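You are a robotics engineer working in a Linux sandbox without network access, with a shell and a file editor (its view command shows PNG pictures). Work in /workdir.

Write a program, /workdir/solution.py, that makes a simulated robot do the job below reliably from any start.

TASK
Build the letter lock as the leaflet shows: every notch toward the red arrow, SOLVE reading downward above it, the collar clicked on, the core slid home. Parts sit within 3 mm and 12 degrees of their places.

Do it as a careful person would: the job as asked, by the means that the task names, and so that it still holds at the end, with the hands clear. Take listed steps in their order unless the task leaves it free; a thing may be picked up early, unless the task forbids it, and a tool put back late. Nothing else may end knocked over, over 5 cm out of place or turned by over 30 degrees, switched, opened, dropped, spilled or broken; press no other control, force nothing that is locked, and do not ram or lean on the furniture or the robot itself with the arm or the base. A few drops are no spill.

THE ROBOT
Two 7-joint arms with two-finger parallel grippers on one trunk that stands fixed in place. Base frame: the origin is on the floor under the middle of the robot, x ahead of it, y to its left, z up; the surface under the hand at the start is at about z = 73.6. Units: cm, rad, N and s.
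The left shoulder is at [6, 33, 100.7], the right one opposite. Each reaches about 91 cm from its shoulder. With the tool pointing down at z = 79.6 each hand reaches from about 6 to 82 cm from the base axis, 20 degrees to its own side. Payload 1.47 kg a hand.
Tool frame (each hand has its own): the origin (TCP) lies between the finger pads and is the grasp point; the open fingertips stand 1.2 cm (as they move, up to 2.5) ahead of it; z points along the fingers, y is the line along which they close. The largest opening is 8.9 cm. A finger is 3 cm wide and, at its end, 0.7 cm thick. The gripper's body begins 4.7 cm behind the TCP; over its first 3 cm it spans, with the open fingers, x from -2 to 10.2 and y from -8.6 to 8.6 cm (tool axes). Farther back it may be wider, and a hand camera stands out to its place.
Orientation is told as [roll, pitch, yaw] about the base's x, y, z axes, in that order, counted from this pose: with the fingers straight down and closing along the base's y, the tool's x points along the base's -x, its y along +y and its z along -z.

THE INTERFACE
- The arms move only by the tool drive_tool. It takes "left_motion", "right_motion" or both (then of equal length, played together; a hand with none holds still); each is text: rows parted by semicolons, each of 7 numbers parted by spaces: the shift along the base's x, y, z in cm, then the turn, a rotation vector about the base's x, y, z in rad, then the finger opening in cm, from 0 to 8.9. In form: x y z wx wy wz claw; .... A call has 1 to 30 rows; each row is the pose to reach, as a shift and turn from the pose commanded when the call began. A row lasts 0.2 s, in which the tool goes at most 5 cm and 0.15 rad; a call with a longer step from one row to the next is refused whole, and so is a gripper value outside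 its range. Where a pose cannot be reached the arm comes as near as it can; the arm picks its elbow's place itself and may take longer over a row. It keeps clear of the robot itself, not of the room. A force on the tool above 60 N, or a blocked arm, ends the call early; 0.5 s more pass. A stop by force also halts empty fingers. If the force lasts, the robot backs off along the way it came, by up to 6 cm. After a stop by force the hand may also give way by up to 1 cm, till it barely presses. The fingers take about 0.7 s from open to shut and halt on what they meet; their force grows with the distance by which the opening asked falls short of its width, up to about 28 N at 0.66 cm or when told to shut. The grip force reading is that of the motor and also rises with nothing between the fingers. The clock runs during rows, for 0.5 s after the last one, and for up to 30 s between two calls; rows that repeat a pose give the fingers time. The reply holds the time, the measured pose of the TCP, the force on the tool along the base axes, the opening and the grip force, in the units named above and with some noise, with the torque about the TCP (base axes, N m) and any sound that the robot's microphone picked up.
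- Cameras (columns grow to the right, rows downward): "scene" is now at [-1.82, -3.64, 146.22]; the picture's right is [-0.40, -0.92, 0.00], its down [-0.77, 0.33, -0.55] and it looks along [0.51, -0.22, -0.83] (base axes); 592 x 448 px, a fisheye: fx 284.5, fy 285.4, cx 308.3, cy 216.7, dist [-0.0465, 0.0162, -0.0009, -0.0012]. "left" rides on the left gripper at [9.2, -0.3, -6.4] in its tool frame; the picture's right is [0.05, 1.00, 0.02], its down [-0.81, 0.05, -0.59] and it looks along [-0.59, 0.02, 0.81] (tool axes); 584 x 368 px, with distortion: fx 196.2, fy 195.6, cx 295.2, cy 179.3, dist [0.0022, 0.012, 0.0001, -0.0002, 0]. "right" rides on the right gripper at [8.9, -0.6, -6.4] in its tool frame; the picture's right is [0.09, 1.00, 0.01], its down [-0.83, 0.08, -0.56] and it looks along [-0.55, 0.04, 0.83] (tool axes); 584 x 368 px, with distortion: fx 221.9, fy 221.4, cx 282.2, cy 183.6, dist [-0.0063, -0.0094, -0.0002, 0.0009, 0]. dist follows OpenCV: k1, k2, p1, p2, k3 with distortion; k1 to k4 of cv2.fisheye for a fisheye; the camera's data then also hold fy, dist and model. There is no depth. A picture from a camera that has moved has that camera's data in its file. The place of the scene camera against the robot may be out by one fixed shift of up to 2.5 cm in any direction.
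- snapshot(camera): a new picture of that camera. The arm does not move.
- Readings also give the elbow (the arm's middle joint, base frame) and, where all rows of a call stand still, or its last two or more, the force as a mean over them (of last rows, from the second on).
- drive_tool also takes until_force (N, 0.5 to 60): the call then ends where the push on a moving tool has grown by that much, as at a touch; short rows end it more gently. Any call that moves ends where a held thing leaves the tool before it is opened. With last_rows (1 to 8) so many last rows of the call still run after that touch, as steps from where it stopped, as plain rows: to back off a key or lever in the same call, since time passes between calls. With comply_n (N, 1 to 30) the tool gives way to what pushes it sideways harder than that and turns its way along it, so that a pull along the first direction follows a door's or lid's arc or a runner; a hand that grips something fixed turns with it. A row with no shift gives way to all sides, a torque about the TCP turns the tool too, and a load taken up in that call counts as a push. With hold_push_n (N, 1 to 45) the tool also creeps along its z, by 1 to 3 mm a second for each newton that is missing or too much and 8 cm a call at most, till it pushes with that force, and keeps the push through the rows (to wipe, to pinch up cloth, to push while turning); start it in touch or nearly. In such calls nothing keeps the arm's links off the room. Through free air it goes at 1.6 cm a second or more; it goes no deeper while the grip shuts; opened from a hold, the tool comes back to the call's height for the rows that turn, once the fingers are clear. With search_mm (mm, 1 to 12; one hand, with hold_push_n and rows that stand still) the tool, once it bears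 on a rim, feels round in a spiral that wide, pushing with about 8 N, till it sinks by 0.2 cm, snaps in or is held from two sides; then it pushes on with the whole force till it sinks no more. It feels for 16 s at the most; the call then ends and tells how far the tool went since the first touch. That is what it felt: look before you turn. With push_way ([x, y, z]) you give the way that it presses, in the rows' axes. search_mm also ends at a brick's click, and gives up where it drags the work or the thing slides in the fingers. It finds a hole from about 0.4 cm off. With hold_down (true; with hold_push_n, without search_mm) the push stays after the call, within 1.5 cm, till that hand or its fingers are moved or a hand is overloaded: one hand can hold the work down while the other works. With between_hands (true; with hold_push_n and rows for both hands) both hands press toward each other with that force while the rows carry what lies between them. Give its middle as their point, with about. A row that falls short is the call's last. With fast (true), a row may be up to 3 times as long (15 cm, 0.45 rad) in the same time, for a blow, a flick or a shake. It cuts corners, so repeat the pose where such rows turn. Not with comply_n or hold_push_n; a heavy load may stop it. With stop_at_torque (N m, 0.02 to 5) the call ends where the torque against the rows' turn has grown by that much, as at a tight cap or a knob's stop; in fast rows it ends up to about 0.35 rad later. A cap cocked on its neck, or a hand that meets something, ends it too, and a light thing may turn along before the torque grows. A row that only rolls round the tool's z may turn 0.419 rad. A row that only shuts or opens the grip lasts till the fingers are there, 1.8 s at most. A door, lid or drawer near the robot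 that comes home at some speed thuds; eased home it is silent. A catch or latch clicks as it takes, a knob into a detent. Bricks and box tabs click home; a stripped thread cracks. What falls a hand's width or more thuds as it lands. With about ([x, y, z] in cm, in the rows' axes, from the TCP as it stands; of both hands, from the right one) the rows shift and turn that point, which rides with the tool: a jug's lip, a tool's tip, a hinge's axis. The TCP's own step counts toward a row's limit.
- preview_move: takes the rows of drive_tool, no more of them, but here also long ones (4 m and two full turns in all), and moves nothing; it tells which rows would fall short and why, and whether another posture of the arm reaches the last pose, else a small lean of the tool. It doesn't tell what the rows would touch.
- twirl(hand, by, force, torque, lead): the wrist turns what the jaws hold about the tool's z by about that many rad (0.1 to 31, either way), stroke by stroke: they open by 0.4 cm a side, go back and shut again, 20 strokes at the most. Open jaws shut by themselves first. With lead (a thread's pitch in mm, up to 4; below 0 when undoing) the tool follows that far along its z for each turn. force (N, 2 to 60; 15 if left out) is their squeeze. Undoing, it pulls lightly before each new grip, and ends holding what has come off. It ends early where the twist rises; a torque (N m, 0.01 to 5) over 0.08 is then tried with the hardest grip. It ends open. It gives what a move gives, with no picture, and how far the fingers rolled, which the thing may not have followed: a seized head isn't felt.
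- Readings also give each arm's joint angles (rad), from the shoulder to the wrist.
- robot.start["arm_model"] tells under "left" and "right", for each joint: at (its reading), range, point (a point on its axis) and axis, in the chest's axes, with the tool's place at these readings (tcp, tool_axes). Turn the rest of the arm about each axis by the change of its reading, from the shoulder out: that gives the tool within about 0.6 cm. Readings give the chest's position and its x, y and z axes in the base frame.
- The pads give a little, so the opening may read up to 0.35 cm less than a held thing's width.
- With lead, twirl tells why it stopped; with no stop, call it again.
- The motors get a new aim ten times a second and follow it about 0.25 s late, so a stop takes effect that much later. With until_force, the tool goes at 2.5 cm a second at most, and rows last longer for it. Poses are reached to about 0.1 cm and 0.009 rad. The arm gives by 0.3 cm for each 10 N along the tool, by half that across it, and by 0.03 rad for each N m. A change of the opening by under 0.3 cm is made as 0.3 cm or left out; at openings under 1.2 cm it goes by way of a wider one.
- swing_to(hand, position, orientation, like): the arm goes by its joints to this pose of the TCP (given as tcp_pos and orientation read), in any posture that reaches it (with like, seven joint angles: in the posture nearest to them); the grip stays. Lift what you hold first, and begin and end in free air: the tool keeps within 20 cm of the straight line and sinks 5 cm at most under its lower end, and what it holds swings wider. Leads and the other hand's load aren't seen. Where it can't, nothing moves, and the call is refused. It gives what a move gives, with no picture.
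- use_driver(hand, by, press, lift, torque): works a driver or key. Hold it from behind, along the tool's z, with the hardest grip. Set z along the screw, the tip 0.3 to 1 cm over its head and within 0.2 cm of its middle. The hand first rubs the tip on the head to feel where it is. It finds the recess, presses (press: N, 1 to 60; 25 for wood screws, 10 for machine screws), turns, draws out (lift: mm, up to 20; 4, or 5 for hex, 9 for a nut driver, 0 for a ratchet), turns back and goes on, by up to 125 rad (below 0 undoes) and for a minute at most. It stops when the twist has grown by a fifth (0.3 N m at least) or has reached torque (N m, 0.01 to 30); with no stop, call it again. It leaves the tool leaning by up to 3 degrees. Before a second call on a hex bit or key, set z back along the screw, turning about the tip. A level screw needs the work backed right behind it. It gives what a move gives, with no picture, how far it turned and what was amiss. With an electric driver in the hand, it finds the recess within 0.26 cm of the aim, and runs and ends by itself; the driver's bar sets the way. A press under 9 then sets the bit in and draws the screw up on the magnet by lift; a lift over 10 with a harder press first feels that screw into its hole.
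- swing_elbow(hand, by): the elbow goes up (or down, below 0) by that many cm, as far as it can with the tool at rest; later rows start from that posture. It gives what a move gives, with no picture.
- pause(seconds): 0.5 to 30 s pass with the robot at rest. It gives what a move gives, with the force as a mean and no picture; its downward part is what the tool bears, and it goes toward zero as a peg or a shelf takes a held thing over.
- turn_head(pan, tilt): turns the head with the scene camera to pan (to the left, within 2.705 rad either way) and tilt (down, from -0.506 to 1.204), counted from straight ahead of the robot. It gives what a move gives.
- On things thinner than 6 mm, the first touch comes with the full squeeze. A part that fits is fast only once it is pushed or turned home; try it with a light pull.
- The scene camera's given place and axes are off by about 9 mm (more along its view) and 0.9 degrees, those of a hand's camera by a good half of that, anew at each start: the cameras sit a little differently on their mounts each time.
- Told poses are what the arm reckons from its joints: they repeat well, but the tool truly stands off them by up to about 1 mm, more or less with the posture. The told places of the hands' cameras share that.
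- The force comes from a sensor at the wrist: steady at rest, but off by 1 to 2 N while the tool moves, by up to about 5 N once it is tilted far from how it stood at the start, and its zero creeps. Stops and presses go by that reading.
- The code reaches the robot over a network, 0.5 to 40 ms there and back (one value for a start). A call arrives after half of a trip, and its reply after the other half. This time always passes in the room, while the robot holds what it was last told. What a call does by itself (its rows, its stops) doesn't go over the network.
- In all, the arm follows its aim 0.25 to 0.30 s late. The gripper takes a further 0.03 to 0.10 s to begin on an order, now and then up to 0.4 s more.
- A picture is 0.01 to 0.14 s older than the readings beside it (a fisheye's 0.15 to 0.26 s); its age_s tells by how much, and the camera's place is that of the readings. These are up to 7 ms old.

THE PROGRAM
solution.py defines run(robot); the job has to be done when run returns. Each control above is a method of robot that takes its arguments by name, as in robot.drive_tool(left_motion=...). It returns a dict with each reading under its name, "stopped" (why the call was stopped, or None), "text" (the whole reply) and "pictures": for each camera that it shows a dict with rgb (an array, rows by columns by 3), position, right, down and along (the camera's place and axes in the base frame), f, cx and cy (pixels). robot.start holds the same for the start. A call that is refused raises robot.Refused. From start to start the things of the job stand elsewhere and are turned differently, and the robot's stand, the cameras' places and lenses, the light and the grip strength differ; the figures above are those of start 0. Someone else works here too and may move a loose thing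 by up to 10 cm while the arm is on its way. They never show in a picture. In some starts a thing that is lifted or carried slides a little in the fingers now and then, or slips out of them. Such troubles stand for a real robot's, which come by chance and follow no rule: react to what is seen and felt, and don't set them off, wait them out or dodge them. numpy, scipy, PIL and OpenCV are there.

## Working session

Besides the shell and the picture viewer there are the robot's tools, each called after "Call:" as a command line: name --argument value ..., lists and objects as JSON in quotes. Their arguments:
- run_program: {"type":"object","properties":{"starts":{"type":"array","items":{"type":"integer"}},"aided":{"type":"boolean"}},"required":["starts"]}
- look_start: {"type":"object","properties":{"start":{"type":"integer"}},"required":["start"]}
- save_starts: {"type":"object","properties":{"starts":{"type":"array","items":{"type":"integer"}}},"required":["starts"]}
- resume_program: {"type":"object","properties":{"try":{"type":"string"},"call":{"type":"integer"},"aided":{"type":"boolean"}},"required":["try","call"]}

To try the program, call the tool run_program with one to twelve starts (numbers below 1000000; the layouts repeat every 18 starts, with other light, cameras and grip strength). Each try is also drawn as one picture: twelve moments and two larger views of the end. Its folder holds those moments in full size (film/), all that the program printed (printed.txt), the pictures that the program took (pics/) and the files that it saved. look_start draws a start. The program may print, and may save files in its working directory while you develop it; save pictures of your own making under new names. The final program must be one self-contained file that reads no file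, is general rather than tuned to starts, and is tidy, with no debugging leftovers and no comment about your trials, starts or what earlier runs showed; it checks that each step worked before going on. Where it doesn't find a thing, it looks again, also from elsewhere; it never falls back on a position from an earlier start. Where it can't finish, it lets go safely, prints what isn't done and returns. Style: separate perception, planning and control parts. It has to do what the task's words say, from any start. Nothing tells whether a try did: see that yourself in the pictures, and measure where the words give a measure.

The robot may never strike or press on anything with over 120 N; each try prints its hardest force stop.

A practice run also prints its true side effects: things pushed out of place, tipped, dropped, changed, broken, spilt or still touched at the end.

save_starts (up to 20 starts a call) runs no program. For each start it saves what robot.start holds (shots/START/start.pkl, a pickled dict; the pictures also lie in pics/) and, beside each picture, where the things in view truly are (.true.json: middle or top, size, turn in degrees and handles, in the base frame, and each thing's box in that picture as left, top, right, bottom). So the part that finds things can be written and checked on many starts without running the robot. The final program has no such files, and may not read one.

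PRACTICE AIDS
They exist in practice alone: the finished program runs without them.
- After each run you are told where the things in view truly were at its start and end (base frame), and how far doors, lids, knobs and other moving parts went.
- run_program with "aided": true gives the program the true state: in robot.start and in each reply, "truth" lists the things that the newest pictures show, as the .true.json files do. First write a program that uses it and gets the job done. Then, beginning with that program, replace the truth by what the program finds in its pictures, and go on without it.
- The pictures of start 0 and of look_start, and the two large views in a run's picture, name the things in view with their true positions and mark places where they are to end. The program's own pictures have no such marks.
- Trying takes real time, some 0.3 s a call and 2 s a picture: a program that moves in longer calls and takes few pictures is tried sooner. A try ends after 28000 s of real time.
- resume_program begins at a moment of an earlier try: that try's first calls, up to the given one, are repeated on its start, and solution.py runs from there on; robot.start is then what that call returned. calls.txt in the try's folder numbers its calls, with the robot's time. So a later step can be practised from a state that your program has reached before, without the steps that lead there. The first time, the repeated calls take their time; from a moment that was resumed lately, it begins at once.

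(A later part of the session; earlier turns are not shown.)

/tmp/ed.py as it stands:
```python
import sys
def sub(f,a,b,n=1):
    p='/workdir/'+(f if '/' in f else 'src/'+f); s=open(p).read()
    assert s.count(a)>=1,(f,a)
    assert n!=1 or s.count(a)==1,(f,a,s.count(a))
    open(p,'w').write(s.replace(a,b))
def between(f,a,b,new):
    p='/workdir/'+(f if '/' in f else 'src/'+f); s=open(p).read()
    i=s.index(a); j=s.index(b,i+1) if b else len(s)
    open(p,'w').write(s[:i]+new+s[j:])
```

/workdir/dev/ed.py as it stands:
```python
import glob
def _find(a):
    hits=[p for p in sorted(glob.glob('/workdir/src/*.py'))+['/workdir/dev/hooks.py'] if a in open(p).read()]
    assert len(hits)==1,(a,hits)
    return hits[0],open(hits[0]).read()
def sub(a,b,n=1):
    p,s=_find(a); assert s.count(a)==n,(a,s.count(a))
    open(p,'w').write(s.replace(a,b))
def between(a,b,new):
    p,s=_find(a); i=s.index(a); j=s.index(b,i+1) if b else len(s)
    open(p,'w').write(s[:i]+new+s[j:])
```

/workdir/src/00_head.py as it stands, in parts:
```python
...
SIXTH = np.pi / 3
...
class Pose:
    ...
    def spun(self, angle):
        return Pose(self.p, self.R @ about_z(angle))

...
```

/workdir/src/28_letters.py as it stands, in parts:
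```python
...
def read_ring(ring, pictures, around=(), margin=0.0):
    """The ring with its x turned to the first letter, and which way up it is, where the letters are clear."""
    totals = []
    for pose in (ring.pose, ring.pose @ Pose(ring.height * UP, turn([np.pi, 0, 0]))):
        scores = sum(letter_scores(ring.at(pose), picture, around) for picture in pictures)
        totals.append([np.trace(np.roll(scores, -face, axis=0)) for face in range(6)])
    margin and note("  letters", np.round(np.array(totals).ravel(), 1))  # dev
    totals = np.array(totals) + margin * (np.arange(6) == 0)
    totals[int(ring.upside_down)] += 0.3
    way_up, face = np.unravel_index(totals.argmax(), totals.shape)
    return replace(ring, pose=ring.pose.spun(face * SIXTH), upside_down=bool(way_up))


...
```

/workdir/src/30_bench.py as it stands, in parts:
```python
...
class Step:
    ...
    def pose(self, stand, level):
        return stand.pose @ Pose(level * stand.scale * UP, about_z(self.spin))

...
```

Call:
run_program --starts '[2,5,11,16]' --aided true

```text
start 2: the program ran to its end; ended at 2853 s after 1724 calls; force stops 0; side effects: lock ring2 on the floor; lock collar on the floor; picture: runs/023_start2/film.png
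truly, at the start (base frame, cm): lock stand middle [45.5, 1.4, 83.3], turned -5.0 degrees; spacer ring middle [45.6, 17.2, 76.7], turned 95.0 degrees; brass tumbler middle [43.7, 26.5, 76.9], turned 86.0 degrees; letter ring middle [38.7, -13.7, 76.9], turned 74.0 degrees; spacer ring middle [66.5, -0.5, 76.7], turned 21.0 degrees; brass tumbler middle [67.1, 29.0, 76.9], turned 180.0 degrees; letter ring middle [47.1, -36.9, 76.9], turned 101.0 degrees; spacer ring middle [46.1, -11.4, 76.7], turned -23.0 degrees; brass tumbler middle [50.7, 39.2, 76.9], turned 67.0 degrees; letter ring middle [51.3, -29.2, 76.9], turned -164.0 degrees; spacer ring middle [73.1, 20.7, 76.7], turned -13.0 degrees; brass tumbler middle [60.6, 41.9, 75.6], turned -90.0 degrees; letter ring middle [65.3, -20.4, 76.9], turned -50.0 degrees; spacer ring middle [35.6, -29.6, 76.7], turned 165.0 degrees; brass tumbler middle [59.8, 20.3, 76.9], turned 148.0 degrees; letter ring middle [64.9, -28.7, 76.9], turned 45.0 degrees
truly, at the end (base frame, cm): lock stand middle [45.5, 1.4, 83.3], turned -5.0 degrees; spacer ring middle [45.5, 1.4, 79.9], turned -5.0 degrees; letter ring middle [45.5, 1.5, 82.8], turned 55.0 degrees; spacer ring middle [45.5, 1.3, 87.5], turned -6.0 degrees; brass tumbler middle [45.5, 1.4, 88.5], turned -5.0 degrees; letter ring middle [0.9, 155.0, 1.6], turned -93.0 degrees; spacer ring middle [45.5, 1.4, 81.8], turned -6.0 degrees; brass tumbler middle [45.5, 1.4, 80.9], turned -4.0 degrees; letter ring middle [45.5, 1.4, 84.7], turned -124.0 degrees; spacer ring middle [45.5, 1.4, 85.6], turned 174.0 degrees; letter ring middle [45.5, 1.4, 88.4], turned 115.0 degrees; spacer ring middle [45.5, 1.4, 83.7], turned -4.0 degrees; letter ring middle [45.6, 1.4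, 86.5], turned 174.0 degrees; toothed core middle [66.4, -7.0, 82.6], turned 177.0 degrees
ring E: the letter ring is not between the fingers
tumbler 2: the tumbler is not between the fingers
tumbler 2: the tumbler is not between the fingers
ring V: the letter ring is not between the fingers
ring V: the right hand did not arrive (stopped in row 7 (right hand): the force on the tool changed by as much as was asked; the commanded pose now lies on the row's line, as far along as the tool got)
tumbler 3: the tumbler is not between the fingers
ring L: the letter ring is not between the fingers
spacer 4: the spacer is not between the fingers
spacer 5: the spacer is not between the fingers
ring S: the letter ring is not between the fingers
collar: the collar is not between the fingers
collar: no collar can be found
collar: no collar can be found
collar: no collar can be found
collar: no collar can be found
collar: no collar can be reached
collar: the collar is no longer where it was
Not done: collar, core
real time 3296 s, cpu 496 s

start 5: the program ran to its end; ended at 3844 s after 2358 calls; force stops 0; side effects: none; picture: runs/023_start5/film.png
truly, at the start (base frame, cm): lock stand middle [53.4, -18.5, 82.5], turned -63.0 degrees; spacer ring middle [37.6, 3.1, 75.7], turned -164.0 degrees; brass tumbler middle [34.0, 17.2, 75.9], turned -91.0 degrees; letter ring middle [49.6, -36.7, 75.9], turned 141.0 degrees; spacer ring middle [50.2, 2.9, 75.7], turned 175.0 degrees; brass tumbler middle [45.3, 16.5, 75.9], turned 175.0 degrees; letter ring middle [66.8, -49.9, 75.9], turned -108.0 degrees; spacer ring middle [45.3, -5.3, 75.7], turned -140.0 degrees; brass tumbler middle [65.5, 17.3, 75.9], turned 61.0 degrees; letter ring middle [56.2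, -44.2, 75.9], turned -62.0 degrees; spacer ring middle [59.6, -0.2, 75.7], turned -79.0 degrees; brass tumbler middle [59.4, 8.4, 75.9], turned 120.0 degrees; letter ring middle [70.2, -39.1, 75.9], turned -16.0 degrees; spacer ring middle [42.8, 23.3, 75.7], turned 36.0 degrees; brass tumbler middle [53.6, 13.2, 75.9], turned 33.0 degrees; letter ring middle [72.6, -32.0, 75.9], turned 141.0 degrees
truly, at the end (base frame, cm): lock stand middle [53.5, -18.5, 82.5], turned -63.0 degrees; spacer ring middle [53.5, -18.5, 79.0], turned -63.0 degrees; letter ring middle [53.6, -18.5, 83.9], turned 177.0 degrees; spacer ring middle [53.5, -18.5, 81.0], turned -63.0 degrees; letter ring middle [53.6, -18.5, 85.9], turned 117.0 degrees; spacer ring middle [72.8, -0.7, 74.6], turned 143.0 degrees; brass tumbler middle [65.5, 17.3, 75.9], turned 61.0 degrees; letter ring middle [53.4, -18.4, 80.0], turned -123.0 degrees; spacer ring middle [53.5, -18.5, 83.0], turned -63.0 degrees; brass tumbler middle [53.5, -18.5, 85.9], turned -63.0 degrees; letter ring middle [74.1, -5.0, 75.2], turned -19.0 degrees; spacer ring middle [53.5, -18.5, 84.9], turned -62.0 degrees; letter ring middle [53.5, -18.5, 82.0], turned -3.0 degrees; toothed core middle [72.9, -22.8, 81.8], turned 29.0 degrees; lock collar middle [57.7, -54.4, 75.9], turned 31.0 degrees; orange t-shirt middle [64.7, 41.3, 78.6], its own corners (two of the hem, then the upper outer ends) [[59.1, 37.8, 74.5], [63.6, 42.6, 74.4], [74.4, 42.7, 74.4], [68.0, 36.8, 74.4]], the middle of its top edge [70.1, 40.9, 78.6], 16% lying open
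spacer 1: the spacer is not between the fingers
ring E: the letter ring is not between the fingers
ring V: the letter ring is not between the fingers
ring L: the letter ring is not between the fingers
ring L: the letter ring looks different each time
ring O: the letter ring looks different each time
ring O: the letter ring looks different each time
ring O: the letter ring looks different each time
ring O: the letter ring looks different each time
ring O: the letter ring is not between the fingers
spacer 5: no spacer can be found
spacer 5: no spacer can be found
spacer 5: the spacer is no longer where it was
spacer 5: the spacer is no longer where it was
spacer 5: no spacer can be found
spacer 5: the spacer is no longer where it was
spacer 5: no spacer can be found
Not done: spacer 5, tumbler 5, ring S, collar, core
real time 4088 s, cpu 694 s

start 11: the program ran to its end; ended at 1957 s after 1252 calls; force stops 0; side effects: none; picture: runs/023_start11/film.png
truly, at the start (base frame, cm): lock stand middle [44.5, 7.6, 81.5], turned -86.0 degrees; spacer ring middle [40.7, 31.4, 74.9], turned -38.0 degrees; brass tumbler middle [31.1, 49.2, 73.8], turned 9.0 degrees; letter ring middle [35.5, -13.2, 75.1], turned 161.0 degrees; spacer ring middle [27.4, 29.9, 74.9], turned 8.0 degrees; brass tumbler middle [24.8, 41.3, 75.1], turned 71.0 degrees; letter ring middle [50.0, -15.4, 75.1], turned 165.0 degrees; spacer ring middle [38.9, 24.4, 74.9], turned -83.0 degrees; brass tumbler middle [58.4, 19.4, 75.1], turned 90.0 degrees; letter ring middle [43.8, -30.6, 75.1], turned 61.0 degrees; spacer ring middle [39.8, 39.5, 74.9], turned -143.0 degrees; brass tumbler middle [51.8, 31.4, 75.1], turned 94.0 degrees; letter ring middle [59.6, -17.4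, 75.1], turned -59.0 degrees; spacer ring middle [55.0, -25.8, 74.9], turned -110.0 degrees; brass tumbler middle [56.0, 45.1, 74.8], turned -25.0 degrees; letter ring middle [56.2, -6.5, 75.1], turned -62.0 degrees
truly, at the end (base frame, cm): lock stand middle [44.5, 7.6, 81.5], turned -86.0 degrees; spacer ring middle [44.5, 7.5, 80.0], turned 94.0 degrees; letter ring middle [44.5, 7.6, 80.9], turned -24.0 degrees; spacer ring middle [44.5, 7.6, 83.8], turned -85.0 degrees; letter ring middle [44.6, 7.5, 82.8], turned 155.0 degrees; spacer ring middle [44.5, 7.6, 78.1], turned -86.0 degrees; letter ring middle [44.5, 7.5, 79.1], turned -145.0 degrees; spacer ring middle [44.5, 7.5, 85.6], turned 94.0 degrees; letter ring middle [44.4, 7.5, 86.6], turned 35.0 degrees; spacer ring middle [44.5, 7.6, 81.9], turned -86.0 degrees; letter ring middle [44.6, 7.5, 84.7], turned 96.0 degrees; toothed core middle [44.3, 7.5, 84.0], turned -84.0 degrees; lock collar middle [44.5, 7.6, 87.8], turned -84.0 degrees; orange t-shirt middle [55.1, 65.1, 78.1], its own corners (two of the hem, then the upper outer ends) [[49.8, 61.6, 73.8], [54.3, 66.2, 73.8], [65.1, 66.2, 73.8], [58.0, 60.8, 73.7]], the middle of its top edge [58.4, 64.5, 79.6], 15% lying open; t-shirt box middle [55.8, 65.9, 76.2], turned -169.0 degrees
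spacer 2: the spacer is not between the fingers
ring V: the letter ring is not between the fingers
spacer 3: the spacer is not between the fingers
tumbler 3: the tumbler is not between the fingers
tumbler 3: the tumbler is not between the fingers
ring O: the letter ring is not between the fingers
spacer 5: the spacer is not between the fingers
ring S: the letter ring is not between the fingers
core: the core is not between the fingers
The lock is built.
real time 2564 s, cpu 281 s

start 16: the program ran to its end; ended at 1514 s after 935 calls; force stops 0; side effects: none; picture: runs/023_start16/film.png
truly, at the start (base frame, cm): lock stand middle [42.1, 1.3, 83.3], turned 106.0 degrees; spacer ring middle [31.5, 24.6, 76.3], turned -113.0 degrees; brass tumbler middle [34.7, 38.3, 76.8], turned 155.0 degrees; letter ring middle [51.9, -32.5, 76.8], turned -67.0 degrees; spacer ring middle [28.3, -1.0, 76.3], turned 44.0 degrees; brass tumbler middle [40.2, 16.8, 76.8], turned 174.0 degrees; letter ring middle [39.5, -31.9, 76.8], turned -133.0 degrees; spacer ring middle [29.1, -24.8, 76.6], turned 83.0 degrees; brass tumbler middle [51.9, 19.8, 76.8], turned -24.0 degrees; letter ring middle [38.0, -17.0, 76.8], turned -178.0 degrees; spacer ring middle [70.3, 27.4, 75.3], turned -172.0 degrees; brass tumbler middle [53.8, 0.3, 76.8], turned 178.0 degrees; letter ring middle [32.4, -34.0, 76.8], turned -35.0 degrees; spacer ring middle [40.3, 29.2, 76.6], turned -53.0 degrees; brass tumbler middle [48.1, 45.5, 75.5], turned 170.0 degrees; letter ring middle [54.1, -19.4, 76.8], turned -159.0 degrees
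truly, at the end (base frame, cm): lock stand middle [42.1, 1.3, 83.3], turned 106.0 degrees; spacer ring middle [42.2, 1.3, 87.6], turned 106.0 degrees; letter ring middle [42.1, 1.3, 82.8], turned 165.0 degrees; spacer ring middle [42.1, 1.3, 81.8], turned 106.0 degrees; letter ring middle [42.1, 1.3, 88.5], turned -135.0 degrees; spacer ring middle [42.1, 1.3, 85.6], turned 105.0 degrees; letter ring middle [42.2, 1.2, 84.7], turned -15.0 degrees; spacer ring middle [42.2, 1.3, 83.7], turned 105.0 degrees; letter ring middle [42.0, 1.3, 80.8], turned 46.0 degrees; spacer ring middle [42.1, 1.3, 79.9], turned 105.0 degrees; brass tumbler middle [42.1, 1.3, 88.5], turned 105.0 degrees; letter ring middle [42.2, 1.2, 86.6], turned -75.0 degrees; toothed core middle [42.2, 1.3, 85.8], turned 107.0 degrees; lock collar middle [42.1, 1.3, 89.8], turned 105.0 degrees
ring E: the letter ring is not between the fingers
ring V: the letter ring is not between the fingers
ring V: the letter ring is not between the fingers
ring L: the letter ring is not between the fingers
ring O: the letter ring is not between the fingers
The lock is built.
real time 1916 s, cpu 191 s
```

```bash
cd /workdir && grep -v "stand\|  held\|  gap\|  tumbler\|SOUND\|  seen\| fed\|letters\|survey" runs/023_start2/log.txt | cut -c1-190
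```

```text
[46] spacer 1 left spacer [45.592 17.238 76.374] tilt 0.000 grip [-2.88 -0.  ] 1.300
[70] TRUTH spacer ring [45.5  1.4 79.9] -5.000 0
[73]   placed [ 0.07   0.067  0.087 -0.007  0.025 -0.042] 0.493 0.493 [ 0.07   0.067  0.087 -0.007  0.025 -0.042]
[73] tumbler 1 left tumbler [50.653 39.25  76.374] tilt 0.000 grip [-2.618 -0.   ] 1.300
[98] TRUTH brass tumbler [45.5  1.4 80.9] -4.000 0
[101]   placed [-0.042  0.03   0.047 -0.008  0.006  0.027] 0.510 0.530 [-0.007  0.047  0.05  -0.001 -0.017  0.031]
[101] ring E right letter ring [ 47.109 -36.889  76.374] tilt 0.000 grip [-1.571  0.54 ] 1.300
[119] TROUBLE-DROP letter ring [-0.299  1.11   0.   ] 0.098
[120] TRUTH letter ring [20.  55.1  6.9] -171.000 132
[120] TROUBLE ring E the letter ring is not between the fingers
[121] TRUTH letter ring [  0.9 155.    1.6] -93.000 0
[166]   placed [-0.058 -0.073  0.007  0.012  0.003  0.011] 0.322 0.342 [-0.245  0.215  0.145  0.093  0.186 -1.053]
[166] spacer 2 right spacer [ 46.11  -11.342  76.34 ] tilt 0.001 grip [-0.785 -0.   ] 1.300
[187]  CAUGHT [-0.027 -0.099  7.813] m 8.753 s 1.985 [0. 0.] 0.000 [-0.2 -0.3  0.1]
[197] TRUTH spacer ring [45.5  1.3 81.8] -6.000 0
[200]   placed [-0.017  0.069 -0.014 -0.011  0.003 -0.002] 0.406 0.441 [ 0.03  -0.051  0.007 -0.136 -0.044 -0.02 ]
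[200] tumbler 2 left tumbler [43.644 26.58  76.381] tilt 0.002 grip [-2.618 -0.   ] 1.300
[208] TRUTH brass tumbler [44.2 25.1 76.9] 86.000 0
[209] TRUTH brass tumbler [45.8 20.7 76.9] 85.000 0
[211] TROUBLE tumbler 2 the tumbler is not between the fingers
[255] tumbler 2 left tumbler [45.888 20.734 76.385] tilt 0.000 grip [ 2.618 -0.   ] 1.300
[268] TROUBLE-DROP tumbler [0.457 1.421 0.   ] 0.093
[269] TRUTH brass tumbler [47.7  9.9 76.9] -18.000 0
[269] TROUBLE tumbler 2 the tumbler is not between the fingers
[312] tumbler 2 left tumbler [60.582 41.932 75.066] tilt 0.001 grip [-0.524 -0.   ] 1.300
[336] TRUTH brass tumbler [45.5  1.4 82.8] -5.000 0
[339]   placed [-0.053  0.025  0.047 -0.    -0.008  0.   ] 0.545 0.546 [-0.049  0.02   0.029 -0.001 -0.009 -0.003]
[339] ring V right letter ring [ 51.392 -29.121  76.394] tilt 0.000 grip [2.618 0.54 ] 1.300
[357] TROUBLE-DROP letter ring [1.825 0.315 0.   ] 0.393
[358] TROUBLE ring V the letter ring is not between the fingers
[404]   placed [-0.007 -0.005  0.027  0.002 -0.017 -0.006] 0.250 0.250 [-0.007 -0.005  0.027  0.002 -0.017 -0.006]
[450]   placed [-0.035  0.033 -0.021  0.012 -0.005 -0.017] 0.250 0.258 [ 0.181  0.052 -0.293 -0.078  0.452  1.105]
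[450] ring V right letter ring [ 38.718 -13.625  76.384] tilt 0.001 grip [-0.524  0.54 ] 1.300
[468] TROUBLE ring V the right hand did not arrive (stopped in row 7 (right hand): the force on the tool changed by as much as was asked; the commanded pose now lies on the row's line, as fa
[512]  lay down [ 43.031 -13.908  76.374]  [ 2.616  0.548 -0.001]
[525]   placed [-0.047  0.007 -0.015  0.013 -0.005 -0.014] 0.221 0.248 [ 0.422  0.507 -0.491  0.291 -0.238 -2.099]
[571]   placed [-0.058  0.003  0.021  0.001 -0.017 -0.011] 0.245 0.279 [ 0.36  -0.121 -0.506 -0.051  0.483  2.082]
[571] ring V right letter ring [ 42.942 -13.771  76.361] tilt 0.001 grip [0.524 0.54 ] 1.300
[589] TRUTH letter ring [45.  11.7 77.6] -106.000 14
[600]   placed [-0.02   0.046  0.093  0.002 -0.003 -0.008] 0.687 0.690 [-0.007  0.06   0.075  0.007 -0.003 -0.005]
[600] spacer 3 right spacer [ 35.664 -29.603  76.371] tilt 0.000 grip [ 0.524 -0.   ] 1.300
[628]   placed [-0.049 -0.027 -0.046  0.001 -0.005 -0.027] 0.547 0.547 [-0.049 -0.027 -0.046  0.001 -0.005 -0.027]
[628] tumbler 3 left tumbler [59.86  20.293 76.37 ] tilt 0.000 grip [ 2.618 -0.   ] 1.300
[643] TROUBLE-DROP tumbler [-0.218  0.36   0.   ] 0.251
[644] TRUTH letter ring [51.5 24.5 76.9] -90.000 0
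[644] TRUTH brass tumbler [45.2 15.8 76.9] 54.000 0
[644] TROUBLE tumbler 3 the tumbler is not between the fingers
[687] tumbler 3 right tumbler [47.742  9.926 76.386] tilt 0.001 grip [ 0.524 -0.   ] 1.300
[714]   placed [-0.048 -0.018 -0.027  0.003 -0.009  0.024] 0.590 0.592 [-0.088 -0.034  0.071  0.007 -0.007  0.029]
[714] ring L left letter ring [51.495 24.526 76.385] tilt 0.001 grip [-1.571 -0.   ] 1.300
[721] ring L left letter ring [51.53  24.503 76.426] tilt 0.002 grip [-0.524 -0.   ] 1.300
[737] TROUBLE-DROP letter ring [0.27  1.229 0.   ] 0.003
[738] TRUTH letter ring [44.6 13.3 77.6] -23.000 15
[738] TROUBLE ring L the letter ring is not between the fingers
[781] ring L left letter ring [44.59  13.513 77.135] tilt 0.254 grip [-1.571 -0.   ] 1.300
[809]   placed [-0.068  0.053  0.115 -0.016  0.004  0.019] 0.615 0.617 [-0.062  0.07   0.142 -0.013 -0.001  0.021]
[809] spacer 4 left spacer [73.132 20.757 76.374] tilt 0.001 grip [-2.094 -0.   ] 1.300
[823] TROUBLE-DROP spacer [0.15  0.507 0.   ] 0.306
[824] TRUTH spacer ring [47.3 14.8 77.6] -12.000 158
[824] TROUBLE spacer 4 the spacer is not between the fingers
[867] spacer 4 left spacer [47.119 14.899 77.264] tilt 0.368 grip [ 2.356 -0.   ] 1.300
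[894]   placed [ 0.017 -0.008  0.058  0.003  0.001 -0.004] 0.614 0.614 [ 0.017 -0.008  0.058  0.003  0.001 -0.004]
[894] tumbler 4 left tumbler [45.208 15.842 76.372] tilt 0.001 grip [-2.618 -0.   ] 1.300
[922]   placed [0.079 0.066 0.053 0.002 0.002 0.002] 0.539 0.539 [0.079 0.066 0.053 0.002 0.002 0.002]
[922] ring O right letter ring [ 64.93  -28.672  76.41 ] tilt 0.001 grip [-2.618 -0.   ] 1.300
[952]   placed [ 0.054 -0.048  0.119 -0.003  0.007 -0.006] 0.633 0.637 [ 0.053 -0.043  0.138 -0.002  0.013 -0.006]
[952] spacer 5 left spacer [66.484 -0.482 76.347] tilt 0.001 grip [-0.    0.54] 1.300
[967] TROUBLE-DROP spacer [-0.471 -0.317  0.   ] -0.020
[968] TRUTH spacer ring [40.7 -7.6 78.1] -111.000 37
[968] TROUBLE spacer 5 the spacer is not between the fingers
[969] TRUTH spacer ring [41.7 -8.3 76.7] -146.000 0
[1011] spacer 5 left spacer [41.728 -8.244 76.375] tilt 0.001 grip [-1.047 -0.   ] 1.300
[1038]   placed [ 0.047  0.043  0.049 -0.004 -0.005 -0.002] 0.612 0.612 [ 0.047  0.043  0.049 -0.004 -0.005 -0.002]
[1038] tumbler 5 left tumbler [67.148 29.029 76.39 ] tilt 0.001 grip [ 2.618 -0.   ] 1.300
[1066]   placed [ 0.05  -0.021  0.077 -0.008  0.01   0.014] 0.553 0.554 [ 0.057 -0.024  0.092 -0.009  0.011  0.013]
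[1066] ring S right letter ring [ 65.379 -20.332  76.399] tilt 0.001 grip [-1.571 -0.   ] 1.300
[1083] TROUBLE-DROP letter ring [ 0.067 -0.189  0.   ] 0.405
[1084] TROUBLE ring S the letter ring is not between the fingers
[1130]   placed [-0.058  0.013  0.057 -0.004  0.008  0.177] 0.183 0.604 [ 0.064 -0.2    1.23  -0.007  0.017 -1.689]
[1130]  NOT SEATED
[1130] ring S left letter ring [45.585  1.264 89.126] tilt 0.016 grip [ 1.571 -0.   ] 1.300
[1157]   placed [ 0.032 -0.067  0.133  0.014 -0.004  0.013] 0.546 0.555 [ 0.003 -0.123  0.219  0.009  0.008  0.016]
[1157] collar left collar [59.767 -4.988 76.365] tilt 0.001 grip [-1.571 -0.54 ] 1.300
[1163]   red 1.022
[1171] TROUBLE-DROP collar [-1.496  1.165  0.   ] 0.337
[1172] TROUBLE collar the collar is not between the fingers
[1218]   placed [-0.169  0.027  0.087 -0.011  0.007  0.068] 0.166 0.279 [-0.143 -0.166 -1.556 -0.424  0.74   0.708]
[1218]   red 0.862
[1264]   placed [ 0.022 -0.038 -0.156  0.013 -0.002 -0.008] 0.195 0.277 [ 0.112 -0.039 -1.243  0.497  0.368 -2.885]
[1264]   red 0.723
[1264] TROUBLE collar no collar can be found
[1310]   placed [-0.016 -0.048 -0.048 -0.004  0.005 -0.077] 0.180 0.199 [ 0.438  0.043 -0.186 -0.03  -0.096 -1.012]
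[1356]   placed [-0.12  -0.078 -0.091  0.001  0.012  0.102] 0.156 0.289 [-0.087 -0.124 -1.567 -0.412  0.73   0.768]
[1356]   red 0.931
[1356] TROUBLE collar no collar can be found
[1402]   placed [-0.108 -0.168  0.195  0.006 -0.    -0.139] 0.167 0.264 [-0.104  0.043 -1.664 -0.271  0.311  0.201]
[1402]   red 0.938
[1448]   placed [-0.025 -0.099 -0.108 -0.019  0.008 -0.152] 0.191 0.225 [ 0.195  0.315 -0.784  0.254  0.238 -3.012]
[1448] TROUBLE collar no collar can be found
[1494]   placed [ 0.056 -0.193  0.228  0.014  0.009 -0.045] 0.153 0.241 [ 0.092  0.223 -1.448 -0.28   0.609  0.793]
[1494]   red 0.764
[1540]   placed [-0.041 -0.125 -0.187 -0.005  0.016  0.019] 0.177 0.240 [ 0.388 -0.01  -1.098 -0.816  0.575  1.465]
[1540] TROUBLE collar no collar can be found
[1583] TROUBLE collar no collar can be reached
[1628]   placed [ 0.027 -0.167  0.252  0.021  0.007 -0.049] 0.168 0.304 [-0.331 -0.261 -1.7   -0.42   0.812  0.627]
[1628]   red 0.752
[1628]  NOT SEATED
[1628] collar right collar [45.266  1.767 87.556] tilt 0.893 grip [-1.833 -0.   ] 1.300
[1634]   red 0.318
[1634] TROUBLE collar the collar is no longer where it was
[1681]   placed [-0.106 -0.125  0.234  0.02  -0.001 -0.129] 0.167 0.236 [ 0.425 -0.007 -0.977 -0.86   0.627  1.542]
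```

```bash
cd /workdir; SZ=440 python3 dev/shots.py 023_start2 404wn 450wn 525wn 571wn && grep -v "stand\|  held\|  gap\|  tumbler\|SOUND\| fed\|survey" runs/023_start5/log.txt | cut -c1-170 | awk 'NR>30' | head -90
```

```text
[335] spacer 2 right spacer [50.202  2.984 75.326] tilt 0.001 grip [ 1.047 -0.   ] 1.300
[341]   seen [-0.069 -0.039  0.003  0.    -0.001  0.005] 0.701
[360] TRUTH spacer ring [ 53.5 -18.5  81. ] -63.000 0
[363]   placed [-0.043 -0.06   0.006  0.013  0.008  0.009] 0.489 0.489 [-0.043 -0.06   0.006  0.013  0.008  0.009]
[363] tumbler 2 right tumbler [45.243 16.517 75.323] tilt 0.001 grip [ 1.571 -0.   ] 1.300
[369]   seen [-0.03  -0.056 -0.     0.001  0.     0.002] 0.659
[388] TRUTH brass tumbler [ 53.4 -18.5  82. ] -63.000 0
[391]   placed [ 0.027 -0.086 -0.016  0.009 -0.001  0.001] 0.533 0.533 [ 0.027 -0.086 -0.016  0.009 -0.001  0.001]
[391] ring V right letter ring [ 66.785 -49.889  75.325] tilt 0.001 grip [-2.618  0.54 ] 1.300
[397]   letters [17.3  5.1  6.4  8.   4.3  6.5  6.   8.8  5.6  8.   3.9  5.1]
[397]   seen [ 0.035  0.015  0.005  0.     0.001 -0.001] 0.681
[404]   letters [32.6  8.   9.  12.2  7.  10.9  9.5 14.1  8.2 11.9  5.7  7.6]
[407] TROUBLE-DROP letter ring [1.756 0.626 0.   ] 0.033
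[408] TRUTH letter ring [ 61.4 -15.7  77.1] -100.000 157
[408] TROUBLE ring V the letter ring is not between the fingers
[490] ring V right letter ring [ 62.735 -37.038  75.324] tilt 0.000 grip [-1.571  0.54 ] 1.300
[495]   letters [ 4.2  8.3  4.9  6.   9.9  5.4 16.3  6.1  5.6  4.5  5.3  4.9]
[495]   seen [-0.007  0.04   0.02  -0.001  0.001 -0.004] 0.695
[495] ring V right letter ring [ 72.618 -31.973  75.32 ] tilt 0.001 grip [0.524 0.54 ] 1.300
[501]   letters [15.9  5.1  4.   6.5  6.2  5.9  9.2  4.   4.7  6.   9.4  6.5]
[501]   seen [-0.061  0.005  0.021 -0.    -0.    -0.001] 0.678
[508]   letters [34.   8.6  6.6 11.1 10.1  9.3 20.7  6.2  7.5 10.3 15.9 10.9]
[509] REFUSED [ 72.404 -33.091  95.588] [ 1.416  0.54  -0.002] [ 52.957 -17.619  99.797] [-1.102  0.546 -0.004] [-0.192  0.707  0.019  1.152  0.545  1.332  1.403] [ 0.557
[519]   letters [33.   8.3  6.2 10.7  9.4  9.  19.1  6.3  7.2  9.8 16.2 10.6]
[522]   letters [33.1  8.4  6.4 10.6  9.6  9.2 19.8  6.3  7.2 10.  16.  10.7]
[531]   placed [-0.005  0.028  0.025  0.006 -0.012  0.006] 0.660 0.662 [-0.027  0.024  0.055  0.012 -0.011  0.01 ]
[531] spacer 3 right spacer [59.619 -0.17  75.332] tilt 0.001 grip [-0. -0.] 1.300
[537]   seen [-0.014  0.109 -0.002 -0.    -0.    -0.005] 0.674
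[556] TRUTH spacer ring [ 53.5 -18.5  83. ] -63.000 0
[559]   placed [-0.063 -0.001  0.012  0.003 -0.007 -0.001] 0.588 0.588 [-0.063 -0.001  0.012  0.003 -0.007 -0.001]
[559] tumbler 3 right tumbler [53.594 13.237 75.319] tilt 0.001 grip [-0.524 -0.   ] 1.300
[565]   seen [ 0.031  0.012  0.006  0.    -0.    -0.009] 0.627
[587]   placed [-0.078  0.013 -0.023  0.002 -0.007 -0.   ] 0.609 0.613 [-0.091  0.009  0.011 -0.009 -0.005 -0.001]
[587] ring L right letter ring [ 70.296 -39.093  75.315] tilt 0.002 grip [-2.618 -0.   ] 1.300
[593]   letters [7.  3.4 4.3 4.2 2.5 3.8 3.7 4.5 3.5 3.8 2.5 3.4]
[593]   seen [ 0.02  -0.01   0.028 -0.001  0.001 -0.001] 0.709
[600]   letters [20.5  5.8  7.7  9.3  4.6  7.1  6.7  9.   6.6  8.9  4.3  5.5]
[603] TROUBLE-DROP letter ring [1.727 1.087 0.   ] -0.470
[604] TRUTH letter ring [73.8 -4.3 76.2] -7.000 174
[604] TROUBLE ring L the letter ring is not between the fingers
[605] TRUTH letter ring [74.  -5.  75.2] -19.000 166
[686] ring L right letter ring [ 62.732 -37.044  75.322] tilt 0.000 grip [2.618 0.54 ] 1.300
[691]   letters [ 5.1  6.3 10.5  5.5  4.8  9.1  5.4  5.3 17.8  6.1  5.9  4.8]
[691]   seen [ 0.029 -0.019  0.007  0.    -0.001  2.089] 0.693
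[691] ring L right letter ring [ 62.709 -37.07   75.329] tilt 0.000 grip [0.524 0.54 ] 1.300
[695]   letters [10.8  5.5  4.8  9.4  5.1  6.6  6.3  4.8  5.5  5.5 17.7  6.4]
[695]   seen [-0.009  0.005  0.02  -0.    -0.001 -2.095] 0.691
[695] ring L right letter ring [ 62.699 -37.068  75.349] tilt 0.001 grip [2.618 0.54 ] 1.300
[699]   letters [ 5.2  6.8 10.3  5.5  5.1  9.5  5.6  5.4 17.3  6.3  6.   4.8]
[699]   seen [ 0.008 -0.004  0.007  0.    -0.001  2.094] 0.690
[699] ring L right letter ring [ 62.694 -37.075  75.356] tilt 0.002 grip [0.524 0.54 ] 1.300
[703]   letters [10.7  5.7  4.9  9.5  5.3  6.8  6.2  5.   5.7  5.7 17.6  6.5]
[703]   seen [-0.013 -0.01   0.002 -0.    -0.    -2.094] 0.700
[703] ring L right letter ring [ 62.685 -37.089  75.359] tilt 0.002 grip [2.618 0.54 ] 1.300
[707]   letters [ 4.9  6.5 10.6  5.4  4.8  9.3  5.4  5.3 17.   6.2  6.   4.6]
[707]   seen [-0.006  0.003 -0.004  0.    -0.001  2.095] 0.693
[707] ring L right letter ring [ 62.689 -37.084  75.355] tilt 0.002 grip [0.524 0.54 ] 1.300
[710]   letters [10.7  5.3  5.2  9.3  5.2  6.5  6.1  4.7  5.5  5.6 17.3  6.2]
[710]   seen [-0.004 -0.002  0.001  0.     0.    -2.095] 0.696
[710] ring L right letter ring [ 62.686 -37.087  75.355] tilt 0.002 grip [2.618 0.54 ] 1.300
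[713]   letters [ 5.5  6.6 11.4  5.8  5.   9.7  5.6  5.8 18.   6.6  6.2  4.7]
[713]   seen [-0.002  0.     0.001  0.001 -0.     2.093] 0.689
[713] ring L right letter ring [ 62.686 -37.085  75.357] tilt 0.003 grip [0.524 0.54 ] 1.300
[717]   letters [10.2  5.6  4.6  9.   5.1  6.3  6.1  4.9  5.6  5.3 18.4  6.3]
[717]   seen [-0.004 -0.019  0.    -0.001  0.    -2.096] 0.681
[717] TROUBLE ring L the letter ring looks different each time
[803] ring L right letter ring [ 62.745 -37.046  75.328] tilt 0.001 grip [ 1.571 -0.   ] 1.300
[808]   letters [2.3 2.1 3.5 2.8 2.  2.9 6.2 3.5 2.6 2.  2.1 3.1]
[808]   seen [ 0.016  0.028  0.018  0.001  0.    -0.   ] 0.756
[808] ring L right letter ring [ 62.716 -37.058  75.347] tilt 0.001 grip [-1.571  0.54 ] 1.300
[814]   letters [ 4.6  8.9  5.5  6.7 10.7  5.9 17.4  6.7  5.8  4.9  5.8  5.4]
[814]   seen [-0.013  0.039  0.01  -0.     0.001 -0.006] 0.690
[821]   letters [ 6.1 13.5  7.3  9.  16.6  8.8 28.8  9.6  8.8  7.1  8.   7.6]
[821]  lay down [50.214 -5.164 79.422] FLIP [ 2.618 -1.38   0.   ]
[828] TRUTH letter ring [47.4 -3.4 75.9] -31.000 0
[912] ring L right letter ring [47.375 -3.372 75.341] tilt 0.001 grip [ 0.524 -0.   ] 1.300
[917]   letters [7.6 2.2 2.2 3.9 3.3 3.6 5.1 2.1 2.6 3.6 4.5 3.5]
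[917]   seen [-0.001  0.052  0.01   0.001 -0.001  0.002] 0.742
[924]   letters [19.5  4.8  4.1  7.3  6.1  6.3 11.6  4.2  4.6  6.5 10.2  6.8]
[928]   letters [19.5  4.8  4.1  7.2  6.3  6.4 11.5  4.2  4.6  6.6 10.6  6.8]
[931]   letters [19.6  5.   4.1  7.3  6.5  6.5 11.1  4.4  4.8  6.7 10.2  7. ]
[940]   placed [ 0.006 -0.13   0.054  0.009 -0.009 -0.004] 0.594 0.597 [ 0.009 -0.134  0.061  0.005 -0.015 -0.005]
[940] spacer 4 right spacer [42.793 23.327 75.309] tilt 0.001 grip [-0.785 -0.   ] 1.300
[946]   seen [ 0.029  0.014  0.007 -0.001 -0.     0.004] 0.649
[968]   placed [-0.108  0.049  0.028 -0.009 -0.004  0.033] 0.619 0.619 [-0.108  0.049  0.028 -0.009 -0.004  0.033]
[968] tumbler 4 right tumbler [59.364  8.494 75.313] tilt 0.001 grip [-1.571 -0.   ] 1.300
[974]   seen [ 0.024 -0.045  0.01  -0.001 -0.001 -0.002] 0.663
[996]   placed [-0.042  0.047  0.037 -0.007 -0.008 -0.008] 0.552 0.556 [-0.043  0.031  0.034 -0.016 -0.01  -0.007]
[996] ring O right letter ring [ 61.212 -15.759  76.507] tilt 0.390 grip [ 1.571 -0.25 ] 1.300
[1002]   letters [1.4 1.7 1.  1.1 1.5 1.9 1.  1.4 1.9 1.4 1.4 1.4]
```

```bash
cd /workdir && python3 - <<'EOF'
exec(open('dev/ed.py').read())
sub('pose=ring.pose.spun(face * SIXTH), upside_down=bool(way_up))','pose=ring.pose.spun((-face if flipped else face) * SIXTH), upside_down=bool(flipped))')
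sub('way_up, face = np','flipped, face = np')
EOF
grep -v "stand\|  held\|  gap\|  tumbler\|SOUND\| fed\|survey" runs/023_start5/log.txt | cut -c1-150 | awk 'NR>120' | grep -v "letters\|seen.*0\.[67][0-9][0-9]$" | uniq -f1 | awk 'NR<14 || NR>34'
```

```text
[1002] ring O right letter ring [ 61.264 -15.796  76.632] tilt 0.390 grip [-0.524 -0.25 ] 1.300
[1006] ring O right letter ring [ 61.257 -15.779  76.612] tilt 0.391 grip [ 1.571 -0.25 ] 1.300
[1010] ring O right letter ring [ 61.252 -15.788  76.608] tilt 0.392 grip [-0.524 -0.25 ] 1.300
[1013] ring O right letter ring [ 61.253 -15.787  76.609] tilt 0.391 grip [ 1.571 -0.25 ] 1.300
[1016] ring O right letter ring [ 61.253 -15.787  76.609] tilt 0.391 grip [-0.524 -0.25 ] 1.300
[1019] ring O right letter ring [ 61.267 -15.786  76.612] tilt 0.390 grip [ 1.571 -0.25 ] 1.300
[1023] ring O right letter ring [ 61.261 -15.787  76.615] tilt 0.390 grip [-0.524 -0.25 ] 1.300
[1027] TROUBLE ring O the letter ring looks different each time
[1110] ring O right letter ring [ 61.222 -15.773  76.496] tilt 0.388 grip [ 1.571 -0.25 ] 1.300
[1115] ring O right letter ring [ 61.272 -15.785  76.631] tilt 0.389 grip [-0.524 -0.25 ] 1.300
[1119] ring O right letter ring [ 61.263 -15.767  76.646] tilt 0.389 grip [ 1.571 -0.25 ] 1.300
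[1123] ring O right letter ring [ 61.256 -15.77   76.639] tilt 0.390 grip [-0.524 -0.25 ] 1.300
[1134]  lay down [42.469 -7.823 75.31 ]  [-2.611 -0.264  0.029]
[1424] ring O right letter ring [42.488 -7.69  75.354] tilt 0.001 grip [1.571 0.54 ] 1.300
[1430] ring O right letter ring [42.562 -7.695 75.355] tilt 0.001 grip [1.571 0.54 ] 1.300
[1436] ring O right letter ring [42.476 -7.68  75.351] tilt 0.001 grip [1.571 0.54 ] 1.300
[1442] ring O right letter ring [42.532 -7.704 75.355] tilt 0.001 grip [1.571 0.54 ] 1.300
[1448] ring O right letter ring [42.474 -7.704 75.343] tilt 0.001 grip [1.571 0.54 ] 1.300
[1454] TROUBLE ring O the letter ring looks different each time
[1537] ring O right letter ring [42.502 -7.705 75.34 ] tilt 0.000 grip [ 1.571 -0.   ] 1.300
[1542] ring O right letter ring [42.508 -7.718 75.356] tilt 0.001 grip [-1.571  0.54 ] 1.300
[1555]  lay down [50.214 -5.164 79.374] FLIP [ 2.618 -1.38  -0.   ]
[1556] REFUSED [42.514 -6.576 95.601] [-1.57   0.541  0.   ] [47.718 -3.72  97.103] [ 2.618 -1.38  -0.   ] [ 0.763  0.251  0.063  1.77  -0.372  1.543 
[1653] ring O right letter ring [47.276 -3.331 75.326] tilt 0.001 grip [-1.571 -0.   ] 1.300
[1668] TROUBLE-DROP letter ring [-0.618  0.916  0.   ] 0.209
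[1669] TRUTH letter ring [42.6  7.  76.1] -116.000 4
[1669] TROUBLE ring O the letter ring is not between the fingers
[1751] ring O right letter ring [42.664  6.952 75.316] tilt 0.001 grip [ 2.618 -0.   ] 1.300
[1779]   placed [ 0.166 -0.018  0.08   0.004  0.01  -0.002] 0.642 0.650 [ 0.193 -0.021  0.124  0.013  0.003 -0.005]
[1779] TROUBLE spacer 5 no spacer can be found
[1826]   placed [ 0.126  0.017 -0.195  0.009 -0.001 -0.108] 0.257 0.297 [ 0.145  0.078 -0.493  0.534 -0.03  -2.822]
[1869]   placed [ 0.037  0.042 -0.185  0.001  0.011 -0.05 ] 0.230 0.281 [-0.015  0.244 -0.607  0.391  0.278 -2.169]
[1869] TROUBLE spacer 5 no spacer can be found
[1915]   placed [ 0.075  0.03  -0.241  0.01   0.018  0.002] 0.225 0.336 [ 0.1   -0.006 -0.601 -0.09   0.188 -0.543]
[1915]  NOT SEATED
[1915] spacer 5 right spacer [ 53.374 -18.568  85.91 ] tilt 0.206 grip [-0. -0.] 1.300
[1919]   seen [ 0.062 -0.078  0.42   0.266 -0.074 -2.834] 0.305
[1919] spacer 5 right spacer [ 53.249 -18.538  86.322] tilt 0.162 grip [-1.571 -0.   ] 1.300
[1925]   seen [-0.054 -0.055 -0.147 -0.186  0.151 -3.116] 0.317
[1925] spacer 5 right spacer [ 53.205 -18.579  86.168] tilt 0.278 grip [-0.262 -0.   ] 1.300
[1931]   seen [ 0.396 -0.133 -0.074 -0.192 -0.248  2.651] 0.232
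[1931] TROUBLE spacer 5 the spacer is no longer where it was
[1978]   placed [ 0.111 -0.061  0.019  0.01   0.002 -0.012] 0.233 0.321 [ 0.086 -0.073 -0.414 -0.374  0.09   1.897]
[1978]  NOT SEATED
[1978] spacer 5 right spacer [ 53.369 -18.499  86.097] tilt 0.329 grip [-1.047 -0.   ] 1.300
[1983]   seen [ 0.009 -0.12  -0.384 -0.036  0.002 -1.05 ] 0.312
[1983] spacer 5 right spacer [ 53.179 -18.547  85.745] tilt 0.358 grip [-0.785 -0.   ] 1.300
[1989]   seen [ 0.297 -0.394 -0.031 -0.174 -0.041 -0.014] 0.229
[1989] TROUBLE spacer 5 the spacer is no longer where it was
[2033]   placed [ 0.114  0.155 -0.019  0.011 -0.006 -0.116] 0.236 0.282 [ 0.276  0.011 -0.451  0.43   0.122 -1.273]
[2079]   placed [ 0.11   0.003 -0.148  0.015  0.007  0.061] 0.248 0.274 [-0.118  0.036 -0.102 -0.125  0.191  1.811]
[2079] TROUBLE spacer 5 no spacer can be found
[2125]   placed [ 0.094  0.061 -0.167  0.002  0.007 -0.03 ] 0.227 0.263 [-0.124  0.219  0.296  0.138  0.014 -2.072]
[2168]   placed [ 0.136  0.028 -0.219  0.007  0.006 -0.029] 0.249 0.358 [ 0.067  0.125 -0.976 -0.244  0.066  1.945]
[2168]  NOT SEATED
[2168] spacer 5 right spacer [ 53.472 -18.656  85.55 ] tilt 0.211 grip [-1.309 -0.   ] 1.300
[2173]   seen [-0.358  0.676  0.15  -0.025 -0.049  2.773] 0.229
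[2173] TROUBLE spacer 5 the spacer is no longer where it was
[2220]   placed [-0.09   0.151 -0.079 -0.008 -0.006  0.041] 0.245 0.263 [-0.186  0.084  0.209 -0.132  0.322  1.014]
[2266]   placed [ 0.132 -0.043 -0.055  0.006  0.002 -0.012] 0.240 0.285 [ 0.047  0.23   0.032  0.59   0.003 -2.07 ]
[2266] TROUBLE spacer 5 no spacer can be found
[2309]   placed [ 0.1    0.057  0.015 -0.004 -0.009 -0.062] 0.246 0.298 [ 0.267 -0.116 -0.493 -0.264  0.127  1.133]
[2355]   placed [-0.083  0.168 -0.132 -0.003  0.013  0.007] 0.243 0.280 [-0.253  0.091  0.166 -0.068  0.344  0.986]
```

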